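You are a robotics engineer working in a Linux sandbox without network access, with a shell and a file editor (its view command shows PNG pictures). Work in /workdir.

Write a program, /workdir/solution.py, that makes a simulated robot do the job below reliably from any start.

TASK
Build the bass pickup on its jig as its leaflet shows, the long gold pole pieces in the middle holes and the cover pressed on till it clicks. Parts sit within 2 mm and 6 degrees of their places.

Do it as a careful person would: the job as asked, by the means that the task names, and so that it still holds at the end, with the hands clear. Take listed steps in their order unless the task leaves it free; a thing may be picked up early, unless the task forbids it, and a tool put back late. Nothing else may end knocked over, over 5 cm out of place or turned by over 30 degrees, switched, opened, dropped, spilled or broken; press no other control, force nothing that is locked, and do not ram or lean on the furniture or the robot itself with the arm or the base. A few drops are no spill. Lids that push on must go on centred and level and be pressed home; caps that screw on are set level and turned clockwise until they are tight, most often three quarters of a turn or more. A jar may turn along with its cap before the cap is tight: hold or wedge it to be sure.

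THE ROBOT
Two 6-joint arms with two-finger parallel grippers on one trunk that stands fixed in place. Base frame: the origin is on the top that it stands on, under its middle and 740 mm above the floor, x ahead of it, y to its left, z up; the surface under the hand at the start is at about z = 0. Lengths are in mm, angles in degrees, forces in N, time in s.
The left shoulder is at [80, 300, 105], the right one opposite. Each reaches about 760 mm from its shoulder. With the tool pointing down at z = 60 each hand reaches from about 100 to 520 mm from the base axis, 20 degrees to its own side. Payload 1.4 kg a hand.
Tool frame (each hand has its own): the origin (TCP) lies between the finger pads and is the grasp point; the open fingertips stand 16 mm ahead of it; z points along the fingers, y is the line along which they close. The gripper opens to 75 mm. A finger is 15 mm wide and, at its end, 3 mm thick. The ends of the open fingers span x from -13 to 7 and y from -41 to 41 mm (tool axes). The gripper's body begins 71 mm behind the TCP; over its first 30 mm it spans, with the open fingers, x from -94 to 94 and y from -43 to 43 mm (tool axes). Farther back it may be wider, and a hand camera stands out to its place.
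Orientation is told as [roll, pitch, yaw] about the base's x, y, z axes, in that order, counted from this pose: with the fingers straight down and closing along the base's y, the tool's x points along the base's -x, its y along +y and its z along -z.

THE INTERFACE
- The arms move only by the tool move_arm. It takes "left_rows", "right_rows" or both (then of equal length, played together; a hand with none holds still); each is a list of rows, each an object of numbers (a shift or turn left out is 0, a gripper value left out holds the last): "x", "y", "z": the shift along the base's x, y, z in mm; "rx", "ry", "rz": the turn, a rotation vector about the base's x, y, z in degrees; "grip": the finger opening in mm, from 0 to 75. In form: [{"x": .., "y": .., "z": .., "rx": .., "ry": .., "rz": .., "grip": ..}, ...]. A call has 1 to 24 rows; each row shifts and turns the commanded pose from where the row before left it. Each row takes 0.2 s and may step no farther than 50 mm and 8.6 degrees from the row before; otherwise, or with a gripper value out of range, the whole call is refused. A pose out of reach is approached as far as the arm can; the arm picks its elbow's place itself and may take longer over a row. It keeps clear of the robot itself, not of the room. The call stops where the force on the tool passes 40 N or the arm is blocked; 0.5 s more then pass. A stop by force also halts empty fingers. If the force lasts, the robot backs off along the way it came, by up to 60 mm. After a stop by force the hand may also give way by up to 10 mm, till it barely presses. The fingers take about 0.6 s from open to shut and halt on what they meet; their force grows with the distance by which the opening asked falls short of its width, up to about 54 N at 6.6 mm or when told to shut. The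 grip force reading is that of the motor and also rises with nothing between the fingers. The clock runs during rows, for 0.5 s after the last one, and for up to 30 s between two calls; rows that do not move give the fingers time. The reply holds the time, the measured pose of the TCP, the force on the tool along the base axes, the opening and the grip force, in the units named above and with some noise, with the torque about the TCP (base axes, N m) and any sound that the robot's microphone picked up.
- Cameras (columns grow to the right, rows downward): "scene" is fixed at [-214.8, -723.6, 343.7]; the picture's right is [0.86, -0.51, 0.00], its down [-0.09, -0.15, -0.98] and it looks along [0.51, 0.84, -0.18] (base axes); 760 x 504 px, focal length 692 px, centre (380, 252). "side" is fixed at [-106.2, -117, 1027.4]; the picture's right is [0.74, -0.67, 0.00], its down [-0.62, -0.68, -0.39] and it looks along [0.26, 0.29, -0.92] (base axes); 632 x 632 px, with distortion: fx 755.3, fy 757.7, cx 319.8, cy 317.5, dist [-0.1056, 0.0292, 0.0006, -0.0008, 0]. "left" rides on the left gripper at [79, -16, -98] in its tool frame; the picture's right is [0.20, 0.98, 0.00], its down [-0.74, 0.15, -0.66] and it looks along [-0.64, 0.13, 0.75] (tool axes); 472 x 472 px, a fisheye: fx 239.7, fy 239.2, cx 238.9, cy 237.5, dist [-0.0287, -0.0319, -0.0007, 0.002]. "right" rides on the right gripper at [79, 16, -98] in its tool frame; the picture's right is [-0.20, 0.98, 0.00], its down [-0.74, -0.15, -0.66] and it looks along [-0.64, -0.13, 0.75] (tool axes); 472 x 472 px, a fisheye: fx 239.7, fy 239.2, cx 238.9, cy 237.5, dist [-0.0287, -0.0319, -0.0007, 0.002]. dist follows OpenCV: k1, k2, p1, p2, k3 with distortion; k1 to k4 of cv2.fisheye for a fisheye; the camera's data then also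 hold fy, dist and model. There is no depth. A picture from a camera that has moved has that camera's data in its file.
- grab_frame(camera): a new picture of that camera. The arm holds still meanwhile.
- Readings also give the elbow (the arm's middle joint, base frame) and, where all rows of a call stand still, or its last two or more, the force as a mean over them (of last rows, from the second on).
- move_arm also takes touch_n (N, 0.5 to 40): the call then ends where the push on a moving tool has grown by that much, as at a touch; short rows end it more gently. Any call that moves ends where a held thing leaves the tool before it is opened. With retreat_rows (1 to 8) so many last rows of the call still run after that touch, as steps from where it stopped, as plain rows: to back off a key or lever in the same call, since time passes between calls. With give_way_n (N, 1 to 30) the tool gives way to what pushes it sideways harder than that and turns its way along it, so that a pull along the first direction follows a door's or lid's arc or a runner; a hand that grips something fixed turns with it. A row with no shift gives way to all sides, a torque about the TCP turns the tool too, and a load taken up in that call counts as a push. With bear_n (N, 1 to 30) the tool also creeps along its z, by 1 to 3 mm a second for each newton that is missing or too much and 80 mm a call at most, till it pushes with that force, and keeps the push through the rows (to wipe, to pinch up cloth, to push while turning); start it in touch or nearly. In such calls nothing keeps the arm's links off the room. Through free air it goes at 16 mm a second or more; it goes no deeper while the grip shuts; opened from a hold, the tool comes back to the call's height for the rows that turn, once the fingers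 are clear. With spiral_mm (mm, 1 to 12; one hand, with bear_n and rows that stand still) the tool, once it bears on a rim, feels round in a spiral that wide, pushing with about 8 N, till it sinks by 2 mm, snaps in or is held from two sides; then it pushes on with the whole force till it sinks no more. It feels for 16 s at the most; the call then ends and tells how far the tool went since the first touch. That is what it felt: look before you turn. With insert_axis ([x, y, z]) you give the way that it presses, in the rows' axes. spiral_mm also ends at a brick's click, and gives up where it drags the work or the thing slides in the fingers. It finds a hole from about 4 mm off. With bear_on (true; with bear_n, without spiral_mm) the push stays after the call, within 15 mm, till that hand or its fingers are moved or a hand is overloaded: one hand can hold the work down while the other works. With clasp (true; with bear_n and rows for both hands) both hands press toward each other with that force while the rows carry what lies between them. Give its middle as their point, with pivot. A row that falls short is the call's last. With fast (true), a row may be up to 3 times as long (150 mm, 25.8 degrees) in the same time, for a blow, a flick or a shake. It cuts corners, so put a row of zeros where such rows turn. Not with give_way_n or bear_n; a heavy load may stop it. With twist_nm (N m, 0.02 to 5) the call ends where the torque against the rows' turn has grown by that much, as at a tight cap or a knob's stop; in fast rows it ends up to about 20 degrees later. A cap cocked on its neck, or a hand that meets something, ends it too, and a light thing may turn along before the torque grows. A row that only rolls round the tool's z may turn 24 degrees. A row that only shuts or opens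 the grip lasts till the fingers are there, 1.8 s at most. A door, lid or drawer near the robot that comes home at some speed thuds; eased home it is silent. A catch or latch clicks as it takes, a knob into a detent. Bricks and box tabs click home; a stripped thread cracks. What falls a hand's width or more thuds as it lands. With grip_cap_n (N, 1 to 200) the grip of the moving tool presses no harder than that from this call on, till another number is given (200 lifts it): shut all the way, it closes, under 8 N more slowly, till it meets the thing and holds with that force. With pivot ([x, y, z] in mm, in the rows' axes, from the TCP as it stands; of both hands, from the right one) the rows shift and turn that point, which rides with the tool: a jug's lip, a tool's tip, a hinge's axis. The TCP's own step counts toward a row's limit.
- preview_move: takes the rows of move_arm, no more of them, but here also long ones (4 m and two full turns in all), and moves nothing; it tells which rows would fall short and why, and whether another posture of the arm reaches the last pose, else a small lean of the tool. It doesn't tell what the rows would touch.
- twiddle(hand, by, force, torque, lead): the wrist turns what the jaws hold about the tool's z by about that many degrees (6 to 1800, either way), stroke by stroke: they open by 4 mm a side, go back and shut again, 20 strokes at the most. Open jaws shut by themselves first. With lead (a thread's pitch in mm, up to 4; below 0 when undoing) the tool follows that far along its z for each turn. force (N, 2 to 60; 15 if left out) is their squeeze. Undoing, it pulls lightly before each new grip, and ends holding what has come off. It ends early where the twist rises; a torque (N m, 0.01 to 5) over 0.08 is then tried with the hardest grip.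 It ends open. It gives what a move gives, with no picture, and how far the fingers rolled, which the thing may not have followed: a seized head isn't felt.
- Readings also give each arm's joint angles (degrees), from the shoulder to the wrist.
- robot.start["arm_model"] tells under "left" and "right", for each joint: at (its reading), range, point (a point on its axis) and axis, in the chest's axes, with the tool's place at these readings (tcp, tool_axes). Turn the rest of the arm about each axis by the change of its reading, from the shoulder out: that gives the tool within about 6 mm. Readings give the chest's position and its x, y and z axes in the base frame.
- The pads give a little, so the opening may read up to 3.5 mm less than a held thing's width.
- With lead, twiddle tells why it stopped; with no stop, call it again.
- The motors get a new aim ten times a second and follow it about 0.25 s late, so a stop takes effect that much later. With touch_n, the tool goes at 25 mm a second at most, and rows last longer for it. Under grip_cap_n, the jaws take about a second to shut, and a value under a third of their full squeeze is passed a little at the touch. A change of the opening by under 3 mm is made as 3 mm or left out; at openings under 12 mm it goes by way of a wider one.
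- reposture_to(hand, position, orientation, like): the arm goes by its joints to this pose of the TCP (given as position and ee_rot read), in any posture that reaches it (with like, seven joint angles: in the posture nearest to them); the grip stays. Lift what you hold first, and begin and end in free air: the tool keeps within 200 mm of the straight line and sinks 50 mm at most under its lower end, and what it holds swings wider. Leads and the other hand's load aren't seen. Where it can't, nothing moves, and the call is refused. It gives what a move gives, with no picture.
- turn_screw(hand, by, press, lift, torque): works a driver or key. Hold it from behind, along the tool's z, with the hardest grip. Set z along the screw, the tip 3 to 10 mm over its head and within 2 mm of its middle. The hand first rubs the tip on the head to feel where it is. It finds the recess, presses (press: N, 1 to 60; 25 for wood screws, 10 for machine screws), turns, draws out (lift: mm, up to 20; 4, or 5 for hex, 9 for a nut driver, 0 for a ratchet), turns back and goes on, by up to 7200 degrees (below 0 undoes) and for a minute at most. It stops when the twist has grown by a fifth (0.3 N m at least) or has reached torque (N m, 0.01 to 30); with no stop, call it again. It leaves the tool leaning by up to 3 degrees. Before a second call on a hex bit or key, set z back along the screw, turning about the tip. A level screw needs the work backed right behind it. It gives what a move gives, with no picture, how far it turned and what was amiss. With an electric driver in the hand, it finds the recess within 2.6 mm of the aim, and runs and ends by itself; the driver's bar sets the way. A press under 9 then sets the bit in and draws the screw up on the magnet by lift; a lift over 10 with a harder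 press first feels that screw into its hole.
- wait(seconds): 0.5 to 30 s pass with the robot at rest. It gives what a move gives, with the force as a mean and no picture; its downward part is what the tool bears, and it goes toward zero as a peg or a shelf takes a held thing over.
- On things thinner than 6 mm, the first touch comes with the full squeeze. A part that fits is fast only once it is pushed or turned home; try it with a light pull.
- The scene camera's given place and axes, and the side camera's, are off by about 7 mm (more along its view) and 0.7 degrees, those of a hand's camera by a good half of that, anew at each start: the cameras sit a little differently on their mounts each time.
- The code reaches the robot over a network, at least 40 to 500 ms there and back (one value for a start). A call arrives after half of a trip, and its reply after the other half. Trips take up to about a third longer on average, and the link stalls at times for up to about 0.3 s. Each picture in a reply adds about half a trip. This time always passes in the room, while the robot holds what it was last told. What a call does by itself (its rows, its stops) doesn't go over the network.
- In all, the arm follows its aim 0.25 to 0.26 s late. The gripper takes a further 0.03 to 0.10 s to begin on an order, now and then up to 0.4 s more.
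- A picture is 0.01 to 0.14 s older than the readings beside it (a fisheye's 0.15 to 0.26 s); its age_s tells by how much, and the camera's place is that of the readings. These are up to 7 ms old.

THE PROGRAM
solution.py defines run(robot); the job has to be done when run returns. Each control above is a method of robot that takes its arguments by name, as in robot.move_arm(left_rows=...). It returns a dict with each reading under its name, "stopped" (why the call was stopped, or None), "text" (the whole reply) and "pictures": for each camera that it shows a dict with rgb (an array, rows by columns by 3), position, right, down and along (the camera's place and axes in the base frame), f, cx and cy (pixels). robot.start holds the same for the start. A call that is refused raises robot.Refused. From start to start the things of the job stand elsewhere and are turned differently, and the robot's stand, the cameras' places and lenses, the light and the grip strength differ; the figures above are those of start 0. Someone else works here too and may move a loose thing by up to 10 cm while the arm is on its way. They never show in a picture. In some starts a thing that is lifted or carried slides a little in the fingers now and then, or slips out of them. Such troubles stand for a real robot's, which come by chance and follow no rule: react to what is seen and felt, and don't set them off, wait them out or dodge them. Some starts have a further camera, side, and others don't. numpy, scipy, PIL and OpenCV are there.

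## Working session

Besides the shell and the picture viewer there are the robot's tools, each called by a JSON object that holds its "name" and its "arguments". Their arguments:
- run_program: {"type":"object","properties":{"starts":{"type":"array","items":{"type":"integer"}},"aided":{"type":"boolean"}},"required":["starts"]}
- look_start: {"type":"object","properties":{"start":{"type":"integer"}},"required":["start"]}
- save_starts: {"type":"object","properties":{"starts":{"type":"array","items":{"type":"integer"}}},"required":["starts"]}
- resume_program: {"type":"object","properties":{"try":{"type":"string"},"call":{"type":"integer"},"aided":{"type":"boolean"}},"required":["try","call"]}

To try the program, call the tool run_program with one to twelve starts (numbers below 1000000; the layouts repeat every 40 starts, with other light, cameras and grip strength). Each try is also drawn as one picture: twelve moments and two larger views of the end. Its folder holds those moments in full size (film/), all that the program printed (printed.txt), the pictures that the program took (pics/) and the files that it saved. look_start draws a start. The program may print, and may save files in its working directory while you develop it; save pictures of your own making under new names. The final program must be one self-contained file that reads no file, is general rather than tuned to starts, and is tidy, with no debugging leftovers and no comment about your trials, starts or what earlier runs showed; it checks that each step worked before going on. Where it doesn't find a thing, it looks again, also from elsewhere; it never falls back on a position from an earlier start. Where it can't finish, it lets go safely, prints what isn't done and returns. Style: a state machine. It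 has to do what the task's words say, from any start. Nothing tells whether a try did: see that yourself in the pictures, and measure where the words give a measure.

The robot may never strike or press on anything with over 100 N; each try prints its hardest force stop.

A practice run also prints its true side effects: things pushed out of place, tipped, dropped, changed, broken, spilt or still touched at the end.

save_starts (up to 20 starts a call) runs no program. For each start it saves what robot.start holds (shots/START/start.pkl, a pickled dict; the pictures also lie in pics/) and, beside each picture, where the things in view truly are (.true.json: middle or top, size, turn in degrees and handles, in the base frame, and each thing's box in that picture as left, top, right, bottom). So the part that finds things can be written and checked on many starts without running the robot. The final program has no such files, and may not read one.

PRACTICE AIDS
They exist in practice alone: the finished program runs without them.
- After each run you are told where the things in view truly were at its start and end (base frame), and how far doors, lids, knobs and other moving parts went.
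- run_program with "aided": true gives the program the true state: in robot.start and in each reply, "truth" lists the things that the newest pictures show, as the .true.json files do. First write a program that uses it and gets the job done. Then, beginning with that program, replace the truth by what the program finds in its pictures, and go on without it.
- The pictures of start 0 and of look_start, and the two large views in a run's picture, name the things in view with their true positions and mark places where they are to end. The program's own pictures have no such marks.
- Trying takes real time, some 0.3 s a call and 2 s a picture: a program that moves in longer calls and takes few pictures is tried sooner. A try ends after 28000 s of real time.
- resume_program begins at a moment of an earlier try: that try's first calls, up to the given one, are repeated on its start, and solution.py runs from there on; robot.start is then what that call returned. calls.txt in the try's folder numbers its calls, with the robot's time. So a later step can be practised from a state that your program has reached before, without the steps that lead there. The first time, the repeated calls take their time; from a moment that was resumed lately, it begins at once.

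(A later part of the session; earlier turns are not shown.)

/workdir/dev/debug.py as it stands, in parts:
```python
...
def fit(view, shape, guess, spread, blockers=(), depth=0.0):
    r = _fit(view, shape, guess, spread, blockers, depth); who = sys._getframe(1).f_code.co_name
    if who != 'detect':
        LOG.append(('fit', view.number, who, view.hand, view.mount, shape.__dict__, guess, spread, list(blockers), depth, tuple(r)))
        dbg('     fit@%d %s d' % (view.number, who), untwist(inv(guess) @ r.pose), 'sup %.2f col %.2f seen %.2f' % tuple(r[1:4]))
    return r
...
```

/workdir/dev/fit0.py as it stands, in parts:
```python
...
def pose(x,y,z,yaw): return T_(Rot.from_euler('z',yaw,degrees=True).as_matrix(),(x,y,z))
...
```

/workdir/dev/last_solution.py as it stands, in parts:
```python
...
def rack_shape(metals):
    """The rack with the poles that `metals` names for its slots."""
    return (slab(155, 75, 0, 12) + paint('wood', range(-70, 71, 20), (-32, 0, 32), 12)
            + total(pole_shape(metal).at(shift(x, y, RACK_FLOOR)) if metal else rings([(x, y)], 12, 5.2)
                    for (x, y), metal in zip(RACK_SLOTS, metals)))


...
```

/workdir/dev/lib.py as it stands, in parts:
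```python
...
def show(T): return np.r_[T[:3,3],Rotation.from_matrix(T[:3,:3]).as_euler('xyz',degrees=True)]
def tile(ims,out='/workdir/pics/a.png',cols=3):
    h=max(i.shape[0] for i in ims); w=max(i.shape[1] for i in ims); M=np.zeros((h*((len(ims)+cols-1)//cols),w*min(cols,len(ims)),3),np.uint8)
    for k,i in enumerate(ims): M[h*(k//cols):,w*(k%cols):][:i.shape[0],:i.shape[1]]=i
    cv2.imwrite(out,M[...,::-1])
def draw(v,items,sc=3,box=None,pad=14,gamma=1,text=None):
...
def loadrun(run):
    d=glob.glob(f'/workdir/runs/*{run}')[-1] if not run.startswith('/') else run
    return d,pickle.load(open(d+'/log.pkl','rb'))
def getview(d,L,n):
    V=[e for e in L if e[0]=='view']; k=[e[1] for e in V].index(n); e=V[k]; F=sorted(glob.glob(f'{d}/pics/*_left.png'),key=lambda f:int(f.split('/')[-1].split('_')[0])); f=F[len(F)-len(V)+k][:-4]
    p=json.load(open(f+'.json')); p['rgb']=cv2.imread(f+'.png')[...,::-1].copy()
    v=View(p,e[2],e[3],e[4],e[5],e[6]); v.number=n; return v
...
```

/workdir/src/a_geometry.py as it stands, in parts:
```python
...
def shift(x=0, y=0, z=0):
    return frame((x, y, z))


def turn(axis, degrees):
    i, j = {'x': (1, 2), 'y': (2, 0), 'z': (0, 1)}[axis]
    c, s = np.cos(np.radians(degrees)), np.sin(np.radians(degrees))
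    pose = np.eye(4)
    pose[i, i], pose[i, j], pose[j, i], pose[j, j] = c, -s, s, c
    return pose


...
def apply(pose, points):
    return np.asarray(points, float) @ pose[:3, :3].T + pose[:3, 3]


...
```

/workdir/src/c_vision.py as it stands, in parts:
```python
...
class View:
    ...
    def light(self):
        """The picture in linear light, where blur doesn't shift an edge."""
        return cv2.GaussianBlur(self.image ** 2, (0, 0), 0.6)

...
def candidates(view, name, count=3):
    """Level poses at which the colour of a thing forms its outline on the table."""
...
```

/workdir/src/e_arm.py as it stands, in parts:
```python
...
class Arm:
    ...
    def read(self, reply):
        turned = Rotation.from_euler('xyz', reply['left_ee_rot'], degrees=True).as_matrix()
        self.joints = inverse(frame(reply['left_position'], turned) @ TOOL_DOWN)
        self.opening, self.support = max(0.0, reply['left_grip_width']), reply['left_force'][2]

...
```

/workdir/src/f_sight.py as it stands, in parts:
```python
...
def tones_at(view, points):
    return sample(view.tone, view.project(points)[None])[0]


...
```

View /workdir/runs/028_start208/film.png

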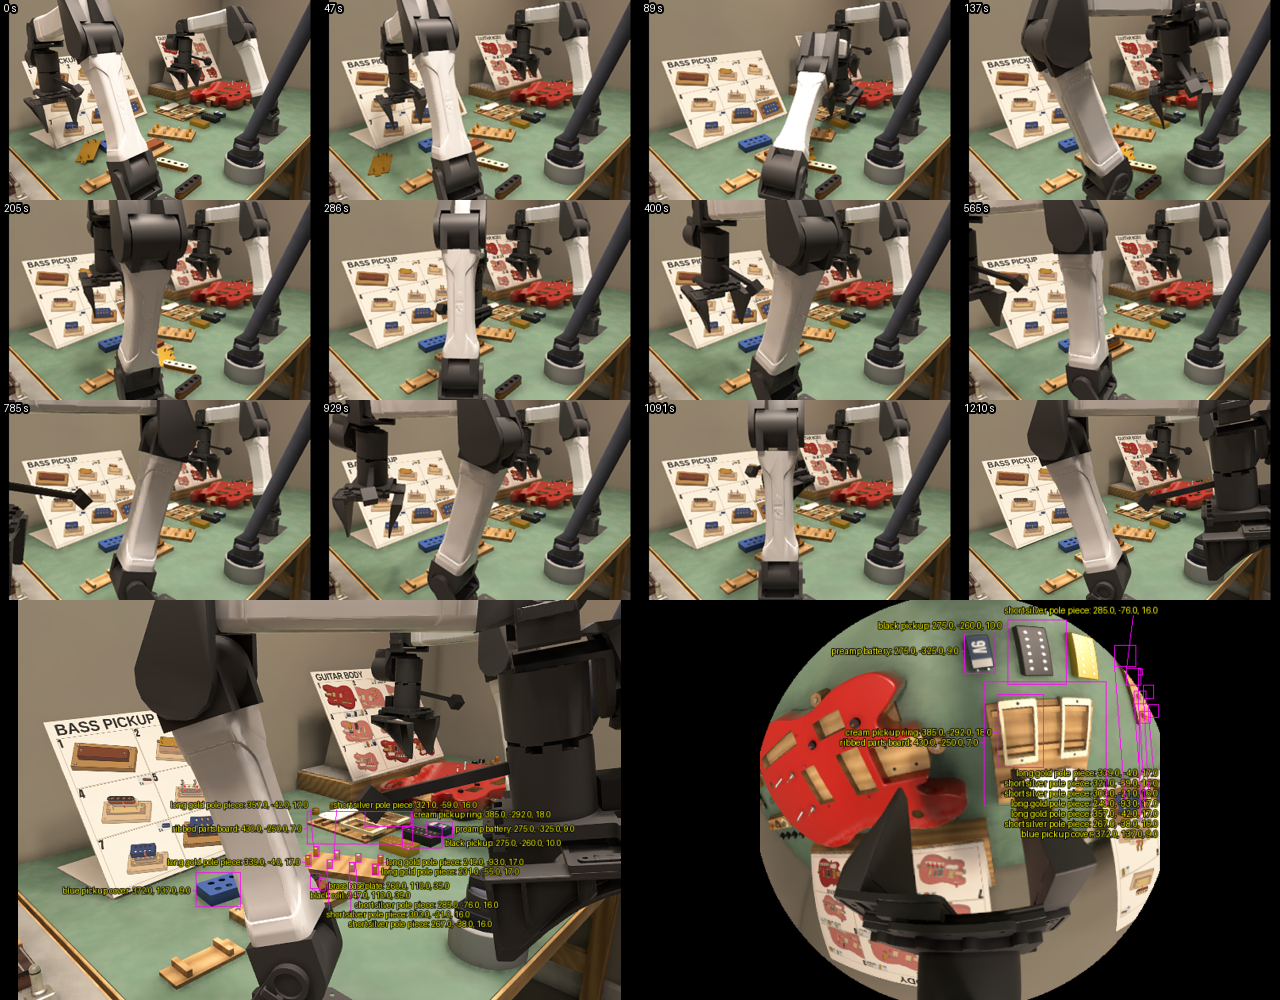

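```bash
cd /workdir && grep -n "detect.*rack" runs/028_start208/log.txt | cut -c1-140 | head; sed -n 1,37p runs/028_start208/log.txt | grep detect | cut -c1-130;  sed -n 362,390p runs/028_start208/log.txt | grep "#" | cut -c1-70; cat dev/lib.py | head -40
```

```text
     detect@4 baseplate [ 384.13  222.83   10.34   10.46    6.51  137.63] sup 0.95 col 0.66 seen 1.00 d220
     detect@4 cover [ 376.78  134.13    0.20    1.81    0.36   87.07] sup 0.93 col 0.93 seen 1.00 d263
     detect@6 baseplate [ 387.40  230.77    6.80    9.78    7.09  137.47] sup 0.96 col 1.00 seen 1.00 d343
     detect@6 cover [380.60 142.46  -3.69   0.58  -0.65  88.06] sup 0.94 col 0.91 seen 0.80 d362
     detect@8 jig [259.81 112.19  -0.96  -0.25   0.73  93.90] sup 0.95 col 0.71 seen 1.00 d280
     detect@8 baseplate [ 373.60  237.08   10.06    9.48    6.51  139.28] sup 0.97 col 1.00 seen 1.00 d354
     detect@8 cream coil [153.40 103.79   2.53  -0.33  -0.35  22.44] sup 0.74 col 0.64 seen 1.00 d252
     detect@8 cover [370.06 148.44  -2.33   0.34  -0.08  87.56] sup 0.97 col 0.95 seen 1.00 d344
     detect@10 jig [266.87 112.83   0.90  -0.13  -0.18 -86.63] sup 0.92 col 0.81 seen 1.00 d216
     detect@10 baseplate [ 394.01  228.62    7.36    7.43    8.34  134.51] sup 0.97 col 1.00 seen 0.40 d228
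     detect@10 cream coil [163.72 109.78   3.26  -1.00  -0.82  18.92] sup 0.78 col 0.64 seen 1.00 d239
     detect@10 black coil [ 70.70 150.89  -1.08  -0.78  -0.24  92.51] sup 0.99 col 1.00 seen 1.00 d285
     detect@10 cover [379.72 141.00  -0.48  -0.42   0.19  83.96] sup 0.96 col 0.93 seen 1.00 d234
     detect@12 jig [265.62 112.86  -0.47  -0.08  -0.34 -89.28] sup 0.97 col 0.75 seen 0.98 d215
     detect@12 baseplate [ 388.72  229.28   10.63    8.94    6.95  134.91] sup 0.98 col 1.00 seen 1.00 d280
     detect@12 cream coil [160.58 108.47   1.64  -0.71  -0.71  18.89] sup 0.89 col 0.56 seen 1.00 d203
     detect@12 cover [377.89 141.20  -0.75   0.07  -0.04  84.01] sup 0.96 col 0.91 seen 0.74 d272
     detect@14 jig [265.89 110.97  -0.14  -0.16  -0.21 -89.21] sup 0.97 col 0.62 seen 1.00 d216
     detect@14 baseplate [ 389.54  226.43   10.25    9.35    6.41  136.05] sup 0.94 col 0.97 seen 0.58 d315
     detect@14 cream coil [160.42 107.04   2.29   1.01  -0.31  18.27] sup 0.93 col 0.65 seen 0.91 d200
     detect@14 cover [378.59 139.17  -1.19   0.23   0.43  83.68] sup 0.97 col 0.97 seen 0.91 d283
   #169 t358 move n20  [242.6, 232.9, 177.6] F [-0.4, 1.9, 3.0] g 74.6
   #171 t363 move n23  [195.7, 66.4, 162.0] F [1.1, 1.0, 2.0] g 74.6 0
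   #173 t369 move n24  [300.8, 413.5, 175.7] F [-0.8, -0.8, -0.2] g 74
   #174 t371 move n7  [302.3, 414.4, 163.9] F [-0.4, 1.3, 2.4] g 74.6 
   #176 t377 move n24  [91.3, 132.5, 175.4] F [-0.8, -0.7, -4.6] g 74.
   #177 t380 move n9  [92.5, 128.7, 167.4] F [1.1, 1.4, 0.9] g 74.6 0.
   #179 t386 move n24  [191.2, 428.2, 173.1] F [0.0, -4.1, -4.0] g 74.
   #180 t389 move n14  [140.2, 477.0, 177.9] F [-2.4, 1.2, 3.5] g 74.6
   #182 t394 move n22  [-26.4, 448.3, 168.1] F [-2.6, -1.6, 3.3] g 74.
   #184 t400 move n24  [239.1, 302.1, 166.7] F [-0.7, 1.0, -4.5] g 74.
   #185 t405 move n22  [402.7, 178.8, 170.1] F [0.1, 1.8, 1.9] g 74.6 
   #187 t411 move n24  [-51.7, 163.0, 173.7] F [2.5, 0.6, -0.4] g 74.6
   #188 t414 move n14  [-88.5, 210.5, 172.4] F [1.0, -1.9, 2.5] g 74.6
   #190 t420 move n24  [177.8, 141.0, 172.8] F [-0.3, -1.0, -2.6] g 74
import glob,pickle,json,time,sys,os
for _f in sorted(glob.glob('/workdir/src/[a-y]_*.py')): exec(compile(open(_f).read(),_f,'exec'))
np.set_printoptions(precision=2,suppress=True,linewidth=190,floatmode='fixed',sign=' ')
def campose(p): return frame(p['position'],Rotation.from_matrix(np.array([p['right'],p['down'],p['along']]).T).as_matrix())
M0=frame((79.4,-16.4,-97.7),Rotation.from_euler('xyz',[-41.05,0,78.3],degrees=True).as_matrix())
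def show(T): return np.r_[T[:3,3],Rotation.from_matrix(T[:3,:3]).as_euler('xyz',degrees=True)]
def tile(ims,out='/workdir/pics/a.png',cols=3):
    h=max(i.shape[0] for i in ims); w=max(i.shape[1] for i in ims); M=np.zeros((h*((len(ims)+cols-1)//cols),w*min(cols,len(ims)),3),np.uint8)
    for k,i in enumerate(ims): M[h*(k//cols):,w*(k%cols):][:i.shape[0],:i.shape[1]]=i
    cv2.imwrite(out,M[...,::-1])
def draw(v,items,sc=3,box=None,pad=14,gamma=1,text=None):
    P=[]
    for it in items:
        shape,pose=it[:2]; e=visible_parts(v,shape,pose,it[2] if len(it)>2 else ())[0]
        if len(e)==0: continue
        px,n=image_edges(v,pose,e); off,ok=v.nearest_edges(px,n,1.5); P.append((px,ok&(abs(off)<.7)))
    if box is None:
        A=np.vstack([p for p,o in P]); box=np.r_[np.maximum(A.min(0)-pad,0),np.minimum(A.max(0)+pad,472)].astype(int)
    im=(255*(v.image[box[1]:box[3],box[0]:box[2]]/255)**gamma).astype(np.uint8)
    im=cv2.resize(im,None,fx=sc,fy=sc,interpolation=cv2.INTER_CUBIC)
    for px,ok in P:
        for p,o in zip((px-box[:2]+.5)*sc-.5,ok): cv2.circle(im,(int(round(p[0])),int(round(p[1]))),1,(0,255,255) if o else (255,0,255),-1)
    if text: cv2.putText(im,text,(3,14),0,.5,(255,255,0),1)
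    return im
def truth(s):
    th={}
    for f in glob.glob(f'/workdir/shots/{s%40}/pics/*.true.json'):
        for t in json.load(open(f))['things']: th[t['name'] if 'pole' not in t['name'] else (t['name'],tuple(t['centre']))]=t
    return th
def loadrun(run):
    d=glob.glob(f'/workdir/runs/*{run}')[-1] if not run.startswith('/') else run
    return d,pickle.load(open(d+'/log.pkl','rb'))
def getview(d,L,n):
    V=[e for e in L if e[0]=='view']; k=[e[1] for e in V].index(n); e=V[k]; F=sorted(glob.glob(f'{d}/pics/*_left.png'),key=lambda f:int(f.split('/')[-1].split('_')[0])); f=F[len(F)-len(V)+k][:-4]
    p=json.load(open(f+'.json')); p['rgb']=cv2.imread(f+'.png')[...,::-1].copy()
    v=View(p,e[2],e[3],e[4],e[5],e[6]); v.number=n; return v
def mkshape(dd): s=Shape(); s.__dict__.update(dd); return s
def fitsof(L,n): return [e for e in L if e[0]=='fit' and e[1]==n]

if os.path.exists('/workdir/pics/a.png'): os.remove('/workdir/pics/a.png')
```

```bash
cd /workdir && cat > dev/t50.py <<'E'
exec(open('/workdir/dev/lib.py').read())
d,L=loadrun('028_start208'); ims=[]
for n in (8,10,12,172,178,186):
    v=getview(d,L,n)
    g=shift(300,-48,0)@turn('z',25)
    f=fit(v,rack_shape(()),g,(8,8,4,2,2,4))
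    c=candidates(v,'rack')
    print(n,show(f.pose),np.round(f[1:4],2),'d%d'%norm(f.pose[:3,3]-v.eye),[show(x)[[0,1,5]].round() for x in c], 'tone',v.table_tone, np.median(tones_at(v,apply(f.pose,rack_shape(()).spots[0][1])),axis=0))
    ims.append(draw(v,[(rack_shape(()),f.pose)],1.1,np.array([0,0,472,472]),text=str(n)))
tile(ims)
E
python dev/t50.py
```

```text
8 [303.65 -44.06   1.70  -1.71   1.21  29.06] [ 0.85  0.03  0.88] d346 [array([ 251.00,  109.00,   99.00]), array([ 403.00, -318.00,   90.00])] tone [ 0.05  0.27  5.46] [-0.09  0.21  0.06]
10 [310.66 -42.78   2.16  -0.73  -0.14  28.85] [ 0.91  0.00  0.71] d317 [array([ 276.00,  113.00,   90.00])] tone [ 0.05  0.26  5.44] [-0.16  0.18 -0.05]
12 [301.60 -43.82   0.73   0.21   0.12  26.28] [ 0.98  0.01  0.72] d303 [array([ 275.00,  112.00,   90.00])] tone [ 0.05  0.26  5.50] [-0.17  0.21 -0.10]
172 [301.36 -47.84   1.09  -1.29   0.71  25.59] [ 0.93  0.16  0.88] d345 [array([ 248.00,  111.00,   90.00]), array([301.00, -41.00,  27.00]), array([ 386.00, -301.00,   90.00])] tone [ 0.05  0.26  5.48] [-0.21  0.23 -0.09]
178 [300.02 -47.77   0.68  -0.79   0.01  26.27] [ 0.91  0.00  0.74] d429 [] tone [ 0.05  0.27  5.40] [-0.14  0.11  0.04]
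186 [304.14 -45.96  -0.14  -0.94   0.32  25.06] [ 0.90  0.00  0.67] d355 [] tone [ 0.05  0.28  5.45] [-0.06  0.03  0.10]
```

View /workdir/pics/a.png

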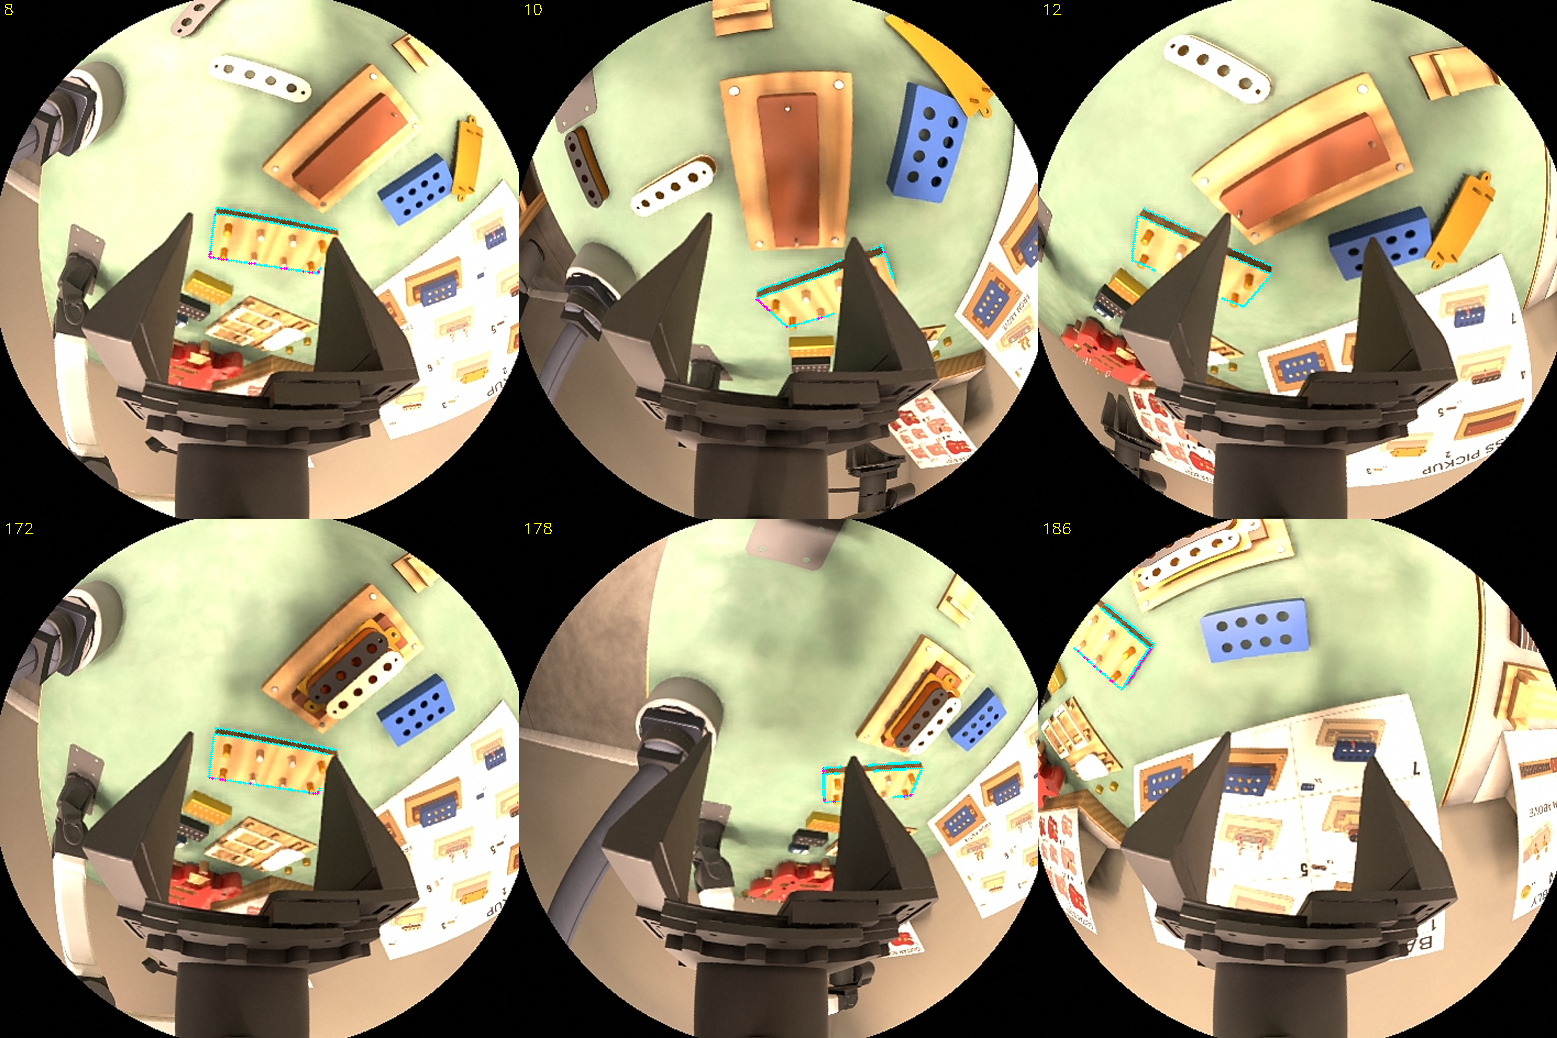

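{"name": "save_starts", "arguments": {"starts": [300,301,302,303,304,305,306,307,308,309,310,311,312,313,314,315,316,317,318,319]}}

```text
shots/300: start.pkl, pics/000_scene.true.json, pics/000_right.true.json, pics/000_left.true.json, pics/000_side.true.json
shots/301: start.pkl, pics/000_scene.true.json, pics/000_right.true.json, pics/000_left.true.json, pics/000_side.true.json
shots/302: start.pkl, pics/000_scene.true.json, pics/000_right.true.json, pics/000_left.true.json, pics/000_side.true.json
shots/303: start.pkl, pics/000_scene.true.json, pics/000_right.true.json, pics/000_left.true.json, pics/000_side.true.json
shots/304: start.pkl, pics/000_scene.true.json, pics/000_right.true.json, pics/000_left.true.json, pics/000_side.true.json
shots/305: start.pkl, pics/000_scene.true.json, pics/000_right.true.json, pics/000_left.true.json, pics/000_side.true.json
shots/306: start.pkl, pics/000_scene.true.json, pics/000_right.true.json, pics/000_left.true.json, pics/000_side.true.json
shots/307: start.pkl, pics/000_scene.true.json, pics/000_right.true.json, pics/000_left.true.json, pics/000_side.true.json
shots/308: start.pkl, pics/000_scene.true.json, pics/000_right.true.json, pics/000_left.true.json, pics/000_side.true.json
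shots/309: start.pkl, pics/000_scene.true.json, pics/000_right.true.json, pics/000_left.true.json, pics/000_side.true.json
shots/310: start.pkl, pics/000_scene.true.json, pics/000_right.true.json, pics/000_left.true.json, pics/000_side.true.json
shots/311: start.pkl, pics/000_scene.true.json, pics/000_right.true.json, pics/000_left.true.json, pics/000_side.true.json
shots/312: start.pkl, pics/000_scene.true.json, pics/000_right.true.json, pics/000_left.true.json, pics/000_side.true.json
shots/313: start.pkl, pics/000_scene.true.json, pics/000_right.true.json, pics/000_left.true.json, pics/000_side.true.json
shots/314: start.pkl, pics/000_scene.true.json, pics/000_right.true.json, pics/000_left.true.json, pics/000_side.true.json
shots/315: start.pkl, pics/000_scene.true.json, pics/000_right.true.json, pics/000_left.true.json, pics/000_side.true.json
shots/316: start.pkl, pics/000_scene.true.json, pics/000_right.true.json, pics/000_left.true.json, pics/000_side.true.json
shots/317: start.pkl, pics/000_scene.true.json, pics/000_right.true.json, pics/000_left.true.json, pics/000_side.true.json
shots/318: start.pkl, pics/000_scene.true.json, pics/000_right.true.json, pics/000_left.true.json, pics/000_side.true.json
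shots/319: start.pkl, pics/000_scene.true.json, pics/000_right.true.json, pics/000_left.true.json, pics/000_side.true.json
```

```bash
cd /workdir; ls shots | wc -l; df -h . | tail -1; du -sh runs shots
```

```text
60
/dev/vda        252G  5.7G   76G   8% /
3.9G	runs
320M	shots
```

{"name": "save_starts", "arguments": {"starts": [320,321,322,323,324,325,326,327,328,329,330,331,332,333,334,335,336,337,338,339]}}

```text
start 320: the simulator could not run this start; take another
shots/321: start.pkl, pics/000_scene.true.json, pics/000_right.true.json, pics/000_left.true.json, pics/000_side.true.json
shots/322: start.pkl, pics/000_scene.true.json, pics/000_right.true.json, pics/000_left.true.json, pics/000_side.true.json
shots/323: start.pkl, pics/000_scene.true.json, pics/000_right.true.json, pics/000_left.true.json, pics/000_side.true.json
shots/324: start.pkl, pics/000_scene.true.json, pics/000_right.true.json, pics/000_left.true.json, pics/000_side.true.json
shots/325: start.pkl, pics/000_scene.true.json, pics/000_right.true.json, pics/000_left.true.json, pics/000_side.true.json
shots/326: start.pkl, pics/000_scene.true.json, pics/000_right.true.json, pics/000_left.true.json, pics/000_side.true.json
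shots/327: start.pkl, pics/000_scene.true.json, pics/000_right.true.json, pics/000_left.true.json, pics/000_side.true.json
shots/328: start.pkl, pics/000_scene.true.json, pics/000_right.true.json, pics/000_left.true.json, pics/000_side.true.json
shots/329: start.pkl, pics/000_scene.true.json, pics/000_right.true.json, pics/000_left.true.json, pics/000_side.true.json
shots/330: start.pkl, pics/000_scene.true.json, pics/000_right.true.json, pics/000_left.true.json, pics/000_side.true.json
shots/331: start.pkl, pics/000_scene.true.json, pics/000_right.true.json, pics/000_left.true.json, pics/000_side.true.json
shots/332: start.pkl, pics/000_scene.true.json, pics/000_right.true.json, pics/000_left.true.json, pics/000_side.true.json
shots/333: start.pkl, pics/000_scene.true.json, pics/000_right.true.json, pics/000_left.true.json, pics/000_side.true.json
shots/334: start.pkl, pics/000_scene.true.json, pics/000_right.true.json, pics/000_left.true.json, pics/000_side.true.json
shots/335: start.pkl, pics/000_scene.true.json, pics/000_right.true.json, pics/000_left.true.json, pics/000_side.true.json
shots/336: start.pkl, pics/000_scene.true.json, pics/000_right.true.json, pics/000_left.true.json, pics/000_side.true.json
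shots/337: start.pkl, pics/000_scene.true.json, pics/000_right.true.json, pics/000_left.true.json, pics/000_side.true.json
shots/338: start.pkl, pics/000_scene.true.json, pics/000_right.true.json, pics/000_left.true.json, pics/000_side.true.json
shots/339: start.pkl, pics/000_scene.true.json, pics/000_right.true.json, pics/000_left.true.json, pics/000_side.true.json
```

{"name": "save_starts", "arguments": {"starts": [340,341,342,343,344,345,346,347,348,349,350,351,352,353,354,355,356,357,358,359]}}

```text
shots/340: start.pkl, pics/000_scene.true.json, pics/000_right.true.json, pics/000_left.true.json, pics/000_side.true.json
shots/341: start.pkl, pics/000_scene.true.json, pics/000_right.true.json, pics/000_left.true.json, pics/000_side.true.json
shots/342: start.pkl, pics/000_scene.true.json, pics/000_right.true.json, pics/000_left.true.json, pics/000_side.true.json
shots/343: start.pkl, pics/000_scene.true.json, pics/000_right.true.json, pics/000_left.true.json, pics/000_side.true.json
shots/344: start.pkl, pics/000_scene.true.json, pics/000_right.true.json, pics/000_left.true.json, pics/000_side.true.json
shots/345: start.pkl, pics/000_scene.true.json, pics/000_right.true.json, pics/000_left.true.json, pics/000_side.true.json
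shots/346: start.pkl, pics/000_scene.true.json, pics/000_right.true.json, pics/000_left.true.json, pics/000_side.true.json
shots/347: start.pkl, pics/000_scene.true.json, pics/000_right.true.json, pics/000_left.true.json, pics/000_side.true.json
shots/348: start.pkl, pics/000_scene.true.json, pics/000_right.true.json, pics/000_left.true.json, pics/000_side.true.json
shots/349: start.pkl, pics/000_scene.true.json, pics/000_right.true.json, pics/000_left.true.json, pics/000_side.true.json
shots/350: start.pkl, pics/000_scene.true.json, pics/000_right.true.json, pics/000_left.true.json, pics/000_side.true.json
shots/351: start.pkl, pics/000_scene.true.json, pics/000_right.true.json, pics/000_left.true.json, pics/000_side.true.json
shots/352: start.pkl, pics/000_scene.true.json, pics/000_right.true.json, pics/000_left.true.json, pics/000_side.true.json
shots/353: start.pkl, pics/000_scene.true.json, pics/000_right.true.json, pics/000_left.true.json, pics/000_side.true.json
shots/354: start.pkl, pics/000_scene.true.json, pics/000_right.true.json, pics/000_left.true.json, pics/000_side.true.json
shots/355: start.pkl, pics/000_scene.true.json, pics/000_right.true.json, pics/000_left.true.json, pics/000_side.true.json
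shots/356: start.pkl, pics/000_scene.true.json, pics/000_right.true.json, pics/000_left.true.json, pics/000_side.true.json
shots/357: start.pkl, pics/000_scene.true.json, pics/000_right.true.json, pics/000_left.true.json, pics/000_side.true.json
shots/358: start.pkl, pics/000_scene.true.json, pics/000_right.true.json, pics/000_left.true.json, pics/000_side.true.json
shots/359: start.pkl, pics/000_scene.true.json, pics/000_right.true.json, pics/000_left.true.json, pics/000_side.true.json
```

{"name": "save_starts", "arguments": {"starts": [360,361,362,363,364,365,366,367,368,369,370,371,372,373,374,375,376,377,378,379]}}

```text
start 360: the simulator could not run this start; take another
shots/361: start.pkl, pics/000_scene.true.json, pics/000_right.true.json, pics/000_left.true.json, pics/000_side.true.json
shots/362: start.pkl, pics/000_scene.true.json, pics/000_right.true.json, pics/000_left.true.json, pics/000_side.true.json
shots/363: start.pkl, pics/000_scene.true.json, pics/000_right.true.json, pics/000_left.true.json, pics/000_side.true.json
shots/364: start.pkl, pics/000_scene.true.json, pics/000_right.true.json, pics/000_left.true.json, pics/000_side.true.json
shots/365: start.pkl, pics/000_scene.true.json, pics/000_right.true.json, pics/000_left.true.json, pics/000_side.true.json
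shots/366: start.pkl, pics/000_scene.true.json, pics/000_right.true.json, pics/000_left.true.json, pics/000_side.true.json
shots/367: start.pkl, pics/000_scene.true.json, pics/000_right.true.json, pics/000_left.true.json, pics/000_side.true.json
shots/368: start.pkl, pics/000_scene.true.json, pics/000_right.true.json, pics/000_left.true.json, pics/000_side.true.json
shots/369: start.pkl, pics/000_scene.true.json, pics/000_right.true.json, pics/000_left.true.json, pics/000_side.true.json
shots/370: start.pkl, pics/000_scene.true.json, pics/000_right.true.json, pics/000_left.true.json, pics/000_side.true.json
shots/371: start.pkl, pics/000_scene.true.json, pics/000_right.true.json, pics/000_left.true.json, pics/000_side.true.json
shots/372: start.pkl, pics/000_scene.true.json, pics/000_right.true.json, pics/000_left.true.json, pics/000_side.true.json
shots/373: start.pkl, pics/000_scene.true.json, pics/000_right.true.json, pics/000_left.true.json, pics/000_side.true.json
shots/374: start.pkl, pics/000_scene.true.json, pics/000_right.true.json, pics/000_left.true.json, pics/000_side.true.json
shots/375: start.pkl, pics/000_scene.true.json, pics/000_right.true.json, pics/000_left.true.json, pics/000_side.true.json
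shots/376: start.pkl, pics/000_scene.true.json, pics/000_right.true.json, pics/000_left.true.json, pics/000_side.true.json
shots/377: start.pkl, pics/000_scene.true.json, pics/000_right.true.json, pics/000_left.true.json, pics/000_side.true.json
shots/378: start.pkl, pics/000_scene.true.json, pics/000_right.true.json, pics/000_left.true.json, pics/000_side.true.json
shots/379: start.pkl, pics/000_scene.true.json, pics/000_right.true.json, pics/000_left.true.json, pics/000_side.true.json
```

{"name": "save_starts", "arguments": {"starts": [380,381,382,383,384,385,386,387,388,389,390,391,392,393,394,395,396,397,398,399]}}

```text
shots/380: start.pkl, pics/000_scene.true.json, pics/000_right.true.json, pics/000_left.true.json, pics/000_side.true.json
shots/381: start.pkl, pics/000_scene.true.json, pics/000_right.true.json, pics/000_left.true.json, pics/000_side.true.json
shots/382: start.pkl, pics/000_scene.true.json, pics/000_right.true.json, pics/000_left.true.json, pics/000_side.true.json
shots/383: start.pkl, pics/000_scene.true.json, pics/000_right.true.json, pics/000_left.true.json, pics/000_side.true.json
shots/384: start.pkl, pics/000_scene.true.json, pics/000_right.true.json, pics/000_left.true.json, pics/000_side.true.json
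shots/385: start.pkl, pics/000_scene.true.json, pics/000_right.true.json, pics/000_left.true.json, pics/000_side.true.json
shots/386: start.pkl, pics/000_scene.true.json, pics/000_right.true.json, pics/000_left.true.json, pics/000_side.true.json
shots/387: start.pkl, pics/000_scene.true.json, pics/000_right.true.json, pics/000_left.true.json, pics/000_side.true.json
shots/388: start.pkl, pics/000_scene.true.json, pics/000_right.true.json, pics/000_left.true.json, pics/000_side.true.json
shots/389: start.pkl, pics/000_scene.true.json, pics/000_right.true.json, pics/000_left.true.json, pics/000_side.true.json
shots/390: start.pkl, pics/000_scene.true.json, pics/000_right.true.json, pics/000_left.true.json, pics/000_side.true.json
shots/391: start.pkl, pics/000_scene.true.json, pics/000_right.true.json, pics/000_left.true.json, pics/000_side.true.json
shots/392: start.pkl, pics/000_scene.true.json, pics/000_right.true.json, pics/000_left.true.json, pics/000_side.true.json
shots/393: start.pkl, pics/000_scene.true.json, pics/000_right.true.json, pics/000_left.true.json, pics/000_side.true.json
shots/394: start.pkl, pics/000_scene.true.json, pics/000_right.true.json, pics/000_left.true.json, pics/000_side.true.json
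shots/395: start.pkl, pics/000_scene.true.json, pics/000_right.true.json, pics/000_left.true.json, pics/000_side.true.json
shots/396: start.pkl, pics/000_scene.true.json, pics/000_right.true.json, pics/000_left.true.json, pics/000_side.true.json
shots/397: start.pkl, pics/000_scene.true.json, pics/000_right.true.json, pics/000_left.true.json, pics/000_side.true.json
shots/398: start.pkl, pics/000_scene.true.json, pics/000_right.true.json, pics/000_left.true.json, pics/000_side.true.json
shots/399: start.pkl, pics/000_scene.true.json, pics/000_right.true.json, pics/000_left.true.json, pics/000_side.true.json
```

{"name": "save_starts", "arguments": {"starts": [400,401,402,403,404,405,406,407,408,409,410,411,412,413,414,415,416,417,418,419]}}

```text
start 400: the simulator could not run this start; take another
shots/401: start.pkl, pics/000_scene.true.json, pics/000_right.true.json, pics/000_left.true.json, pics/000_side.true.json
shots/402: start.pkl, pics/000_scene.true.json, pics/000_right.true.json, pics/000_left.true.json, pics/000_side.true.json
shots/403: start.pkl, pics/000_scene.true.json, pics/000_right.true.json, pics/000_left.true.json, pics/000_side.true.json
shots/404: start.pkl, pics/000_scene.true.json, pics/000_right.true.json, pics/000_left.true.json, pics/000_side.true.json
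shots/405: start.pkl, pics/000_scene.true.json, pics/000_right.true.json, pics/000_left.true.json, pics/000_side.true.json
shots/406: start.pkl, pics/000_scene.true.json, pics/000_right.true.json, pics/000_left.true.json, pics/000_side.true.json
shots/407: start.pkl, pics/000_scene.true.json, pics/000_right.true.json, pics/000_left.true.json, pics/000_side.true.json
shots/408: start.pkl, pics/000_scene.true.json, pics/000_right.true.json, pics/000_left.true.json, pics/000_side.true.json
shots/409: start.pkl, pics/000_scene.true.json, pics/000_right.true.json, pics/000_left.true.json, pics/000_side.true.json
shots/410: start.pkl, pics/000_scene.true.json, pics/000_right.true.json, pics/000_left.true.json, pics/000_side.true.json
shots/411: start.pkl, pics/000_scene.true.json, pics/000_right.true.json, pics/000_left.true.json, pics/000_side.true.json
shots/412: start.pkl, pics/000_scene.true.json, pics/000_right.true.json, pics/000_left.true.json, pics/000_side.true.json
shots/413: start.pkl, pics/000_scene.true.json, pics/000_right.true.json, pics/000_left.true.json, pics/000_side.true.json
shots/414: start.pkl, pics/000_scene.true.json, pics/000_right.true.json, pics/000_left.true.json, pics/000_side.true.json
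shots/415: start.pkl, pics/000_scene.true.json, pics/000_right.true.json, pics/000_left.true.json, pics/000_side.true.json
shots/416: start.pkl, pics/000_scene.true.json, pics/000_right.true.json, pics/000_left.true.json, pics/000_side.true.json
shots/417: start.pkl, pics/000_scene.true.json, pics/000_right.true.json, pics/000_left.true.json, pics/000_side.true.json
shots/418: start.pkl, pics/000_scene.true.json, pics/000_right.true.json, pics/000_left.true.json, pics/000_side.true.json
shots/419: start.pkl, pics/000_scene.true.json, pics/000_right.true.json, pics/000_left.true.json, pics/000_side.true.json
```

{"name": "save_starts", "arguments": {"starts": [420,421,422,423,424,425,426,427,428,429,430,431,432,433,434,435,436,437,438,439]}}

```text
shots/420: start.pkl, pics/000_scene.true.json, pics/000_right.true.json, pics/000_left.true.json, pics/000_side.true.json
shots/421: start.pkl, pics/000_scene.true.json, pics/000_right.true.json, pics/000_left.true.json, pics/000_side.true.json
shots/422: start.pkl, pics/000_scene.true.json, pics/000_right.true.json, pics/000_left.true.json, pics/000_side.true.json
shots/423: start.pkl, pics/000_scene.true.json, pics/000_right.true.json, pics/000_left.true.json, pics/000_side.true.json
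shots/424: start.pkl, pics/000_scene.true.json, pics/000_right.true.json, pics/000_left.true.json, pics/000_side.true.json
shots/425: start.pkl, pics/000_scene.true.json, pics/000_right.true.json, pics/000_left.true.json, pics/000_side.true.json
shots/426: start.pkl, pics/000_scene.true.json, pics/000_right.true.json, pics/000_left.true.json, pics/000_side.true.json
shots/427: start.pkl, pics/000_scene.true.json, pics/000_right.true.json, pics/000_left.true.json, pics/000_side.true.json
shots/428: start.pkl, pics/000_scene.true.json, pics/000_right.true.json, pics/000_left.true.json, pics/000_side.true.json
shots/429: start.pkl, pics/000_scene.true.json, pics/000_right.true.json, pics/000_left.true.json, pics/000_side.true.json
shots/430: start.pkl, pics/000_scene.true.json, pics/000_right.true.json, pics/000_left.true.json, pics/000_side.true.json
shots/431: start.pkl, pics/000_scene.true.json, pics/000_right.true.json, pics/000_left.true.json, pics/000_side.true.json
shots/432: start.pkl, pics/000_scene.true.json, pics/000_right.true.json, pics/000_left.true.json, pics/000_side.true.json
shots/433: start.pkl, pics/000_scene.true.json, pics/000_right.true.json, pics/000_left.true.json, pics/000_side.true.json
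shots/434: start.pkl, pics/000_scene.true.json, pics/000_right.true.json, pics/000_left.true.json, pics/000_side.true.json
shots/435: start.pkl, pics/000_scene.true.json, pics/000_right.true.json, pics/000_left.true.json, pics/000_side.true.json
shots/436: start.pkl, pics/000_scene.true.json, pics/000_right.true.json, pics/000_left.true.json, pics/000_side.true.json
shots/437: start.pkl, pics/000_scene.true.json, pics/000_right.true.json, pics/000_left.true.json, pics/000_side.true.json
shots/438: start.pkl, pics/000_scene.true.json, pics/000_right.true.json, pics/000_left.true.json, pics/000_side.true.json
shots/439: start.pkl, pics/000_scene.true.json, pics/000_right.true.json, pics/000_left.true.json, pics/000_side.true.json
```

{"name": "save_starts", "arguments": {"starts": [440,441,442,443,444,445,446,447,448,449,450,451,452,453,454,455,456,457,458,459]}}

```text
start 440: the simulator could not run this start; take another
shots/441: start.pkl, pics/000_scene.true.json, pics/000_right.true.json, pics/000_left.true.json, pics/000_side.true.json
shots/442: start.pkl, pics/000_scene.true.json, pics/000_right.true.json, pics/000_left.true.json, pics/000_side.true.json
shots/443: start.pkl, pics/000_scene.true.json, pics/000_right.true.json, pics/000_left.true.json, pics/000_side.true.json
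shots/444: start.pkl, pics/000_scene.true.json, pics/000_right.true.json, pics/000_left.true.json, pics/000_side.true.json
shots/445: start.pkl, pics/000_scene.true.json, pics/000_right.true.json, pics/000_left.true.json, pics/000_side.true.json
shots/446: start.pkl, pics/000_scene.true.json, pics/000_right.true.json, pics/000_left.true.json, pics/000_side.true.json
shots/447: start.pkl, pics/000_scene.true.json, pics/000_right.true.json, pics/000_left.true.json, pics/000_side.true.json
shots/448: start.pkl, pics/000_scene.true.json, pics/000_right.true.json, pics/000_left.true.json, pics/000_side.true.json
shots/449: start.pkl, pics/000_scene.true.json, pics/000_right.true.json, pics/000_left.true.json, pics/000_side.true.json
shots/450: start.pkl, pics/000_scene.true.json, pics/000_right.true.json, pics/000_left.true.json, pics/000_side.true.json
shots/451: start.pkl, pics/000_scene.true.json, pics/000_right.true.json, pics/000_left.true.json, pics/000_side.true.json
shots/452: start.pkl, pics/000_scene.true.json, pics/000_right.true.json, pics/000_left.true.json, pics/000_side.true.json
shots/453: start.pkl, pics/000_scene.true.json, pics/000_right.true.json, pics/000_left.true.json, pics/000_side.true.json
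shots/454: start.pkl, pics/000_scene.true.json, pics/000_right.true.json, pics/000_left.true.json, pics/000_side.true.json
shots/455: start.pkl, pics/000_scene.true.json, pics/000_right.true.json, pics/000_left.true.json, pics/000_side.true.json
shots/456: start.pkl, pics/000_scene.true.json, pics/000_right.true.json, pics/000_left.true.json, pics/000_side.true.json
shots/457: start.pkl, pics/000_scene.true.json, pics/000_right.true.json, pics/000_left.true.json, pics/000_side.true.json
shots/458: start.pkl, pics/000_scene.true.json, pics/000_right.true.json, pics/000_left.true.json, pics/000_side.true.json
shots/459: start.pkl, pics/000_scene.true.json, pics/000_right.true.json, pics/000_left.true.json, pics/000_side.true.json
```

```bash
cd /workdir && cat > dev/t51.py <<'E'
exec(open('/workdir/dev/lib.py').read())
R=[]
files={int(f.split('/')[-3]):f for f in glob.glob('/workdir/shots/*/pics/000_left.png')}
for f in glob.glob('/workdir/runs/0[12]*_start*/pics'):
    s=int(f.split('start')[1].split('/')[0]); F=sorted(glob.glob(f+'/*_left.png'),key=lambda f:int(f.split('/')[-1].split('_')[0]))
    if s not in files and F: files[s]=F[0]
for s,f in sorted(files.items()):
    im=cv2.imread(f)[...,::-1].astype(np.float32)
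    logs=np.log(cv2.GaussianBlur(im,(0,0),0.8)+6); tone=np.dstack([logs[...,1]-logs[...,0],logs[...,1]-logs[...,2],logs[...,1]])
    m=(tone[:300]>(0.04,0.05,np.log(45))).all(2); g=tone[:300][m]
    circ=np.hypot(*np.mgrid[-236:236,-236:236])<225
    clip=(im.max(2)>=252)[:300][circ[:300]].mean()
    gr=im[...,1]; noise=np.median(np.abs(gr-cv2.blur(gr,(3,3)))[:300][m])
    gm=np.hypot(cv2.Sobel(gr,-1,1,0),cv2.Sobel(gr,-1,0,1))/8; gm2=cv2.GaussianBlur(gr,(0,0),2); gm2=np.hypot(cv2.Sobel(gm2,-1,1,0),cv2.Sobel(gm2,-1,0,1))/8
    top=gm2>np.percentile(gm2,99); sharp=np.percentile(gm[top],80)/np.percentile(gm2[top],80)
    R.append((s,len(g),*np.median(g,axis=0),clip,noise,sharp))
R=np.array(R); pickle.dump((R,files),open('/workdir/dev/light.pkl','wb'))
print(len(R))
for k,n in enumerate(['ngreen','g/r','g/b','logG','clip','noise','sharp'],1):
    o=np.argsort(R[:,k]); print(n,np.percentile(R[:,k],[0,5,25,50,75,95,100]).round(2),'low',R[o[:6],0].astype(int),'high',R[o[-8:],0].astype(int))
print(R[R[:,0]==208])
E
python dev/t51.py
```

```text
229
ngreen [   124.00  42626.00  48739.00  51104.00  55866.00  66063.20  68543.00] low [ 418  454  208  404  458  313] high [ 343  202  422  302  382  383  442  303]
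g/r [ 0.05  0.08  0.11  0.13  0.16  0.19  0.24] low [ 208  454  404  350  206  344] high [  69  300  416   33  370  437   64   11]
g/b [ 0.16  0.18  0.22  0.24  0.26  0.28  0.50] low [  64   80   10  437   79  358] high [  73   29   34  405   97  451  454  418]
logG [ 4.50  4.70  4.77  4.86  4.95  5.07  5.39] low [ 418  411  204  343    6   78] high [ 423  429  446   80  412  120  416  208]
clip [ 0.00  0.00  0.00  0.00  0.02  0.08  0.32] low [  0   7   6   5  11   8] high [ 416   80  446  207  429  412  120  208]
noise [ 0.33  0.44  0.56  0.78  1.00  1.22  2.33] low [ 457    6   27   12   73   59] high [ 402  364  412  410    7  209  371  418]
sharp [ 1.69  1.80  2.03  2.25  2.43  2.64  2.75] low [ 359  364   72   25   58  385] high [ 307  449  347  206  138  346   10  427]
[[   208.00  29052.00      0.05      0.28      5.39      0.32      0.67      2.62]]
```

```bash
cd /workdir && cat > dev/t52.py <<'E'
exec(open('/workdir/dev/lib.py').read())
R,files=pickle.load(open('/workdir/dev/light.pkl','rb')); ims=[]
for s in map(int,sys.argv[1:]):
    im=cv2.resize(cv2.imread(files[s])[...,::-1],None,fx=.72,fy=.72,interpolation=cv2.INTER_AREA).copy(); r=R[R[:,0]==s][0]
    cv2.putText(im,'%d %.2f %.2f %.2f'%(s,*r[2:5]),(3,14),0,.5,(255,255,0),1); ims.append(im)
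tile(ims,cols=5)
E
python dev/t52.py 418 454 404 458 313 416 412 429 446 451 411 343 437 350 344
```

```text
(no output)
```

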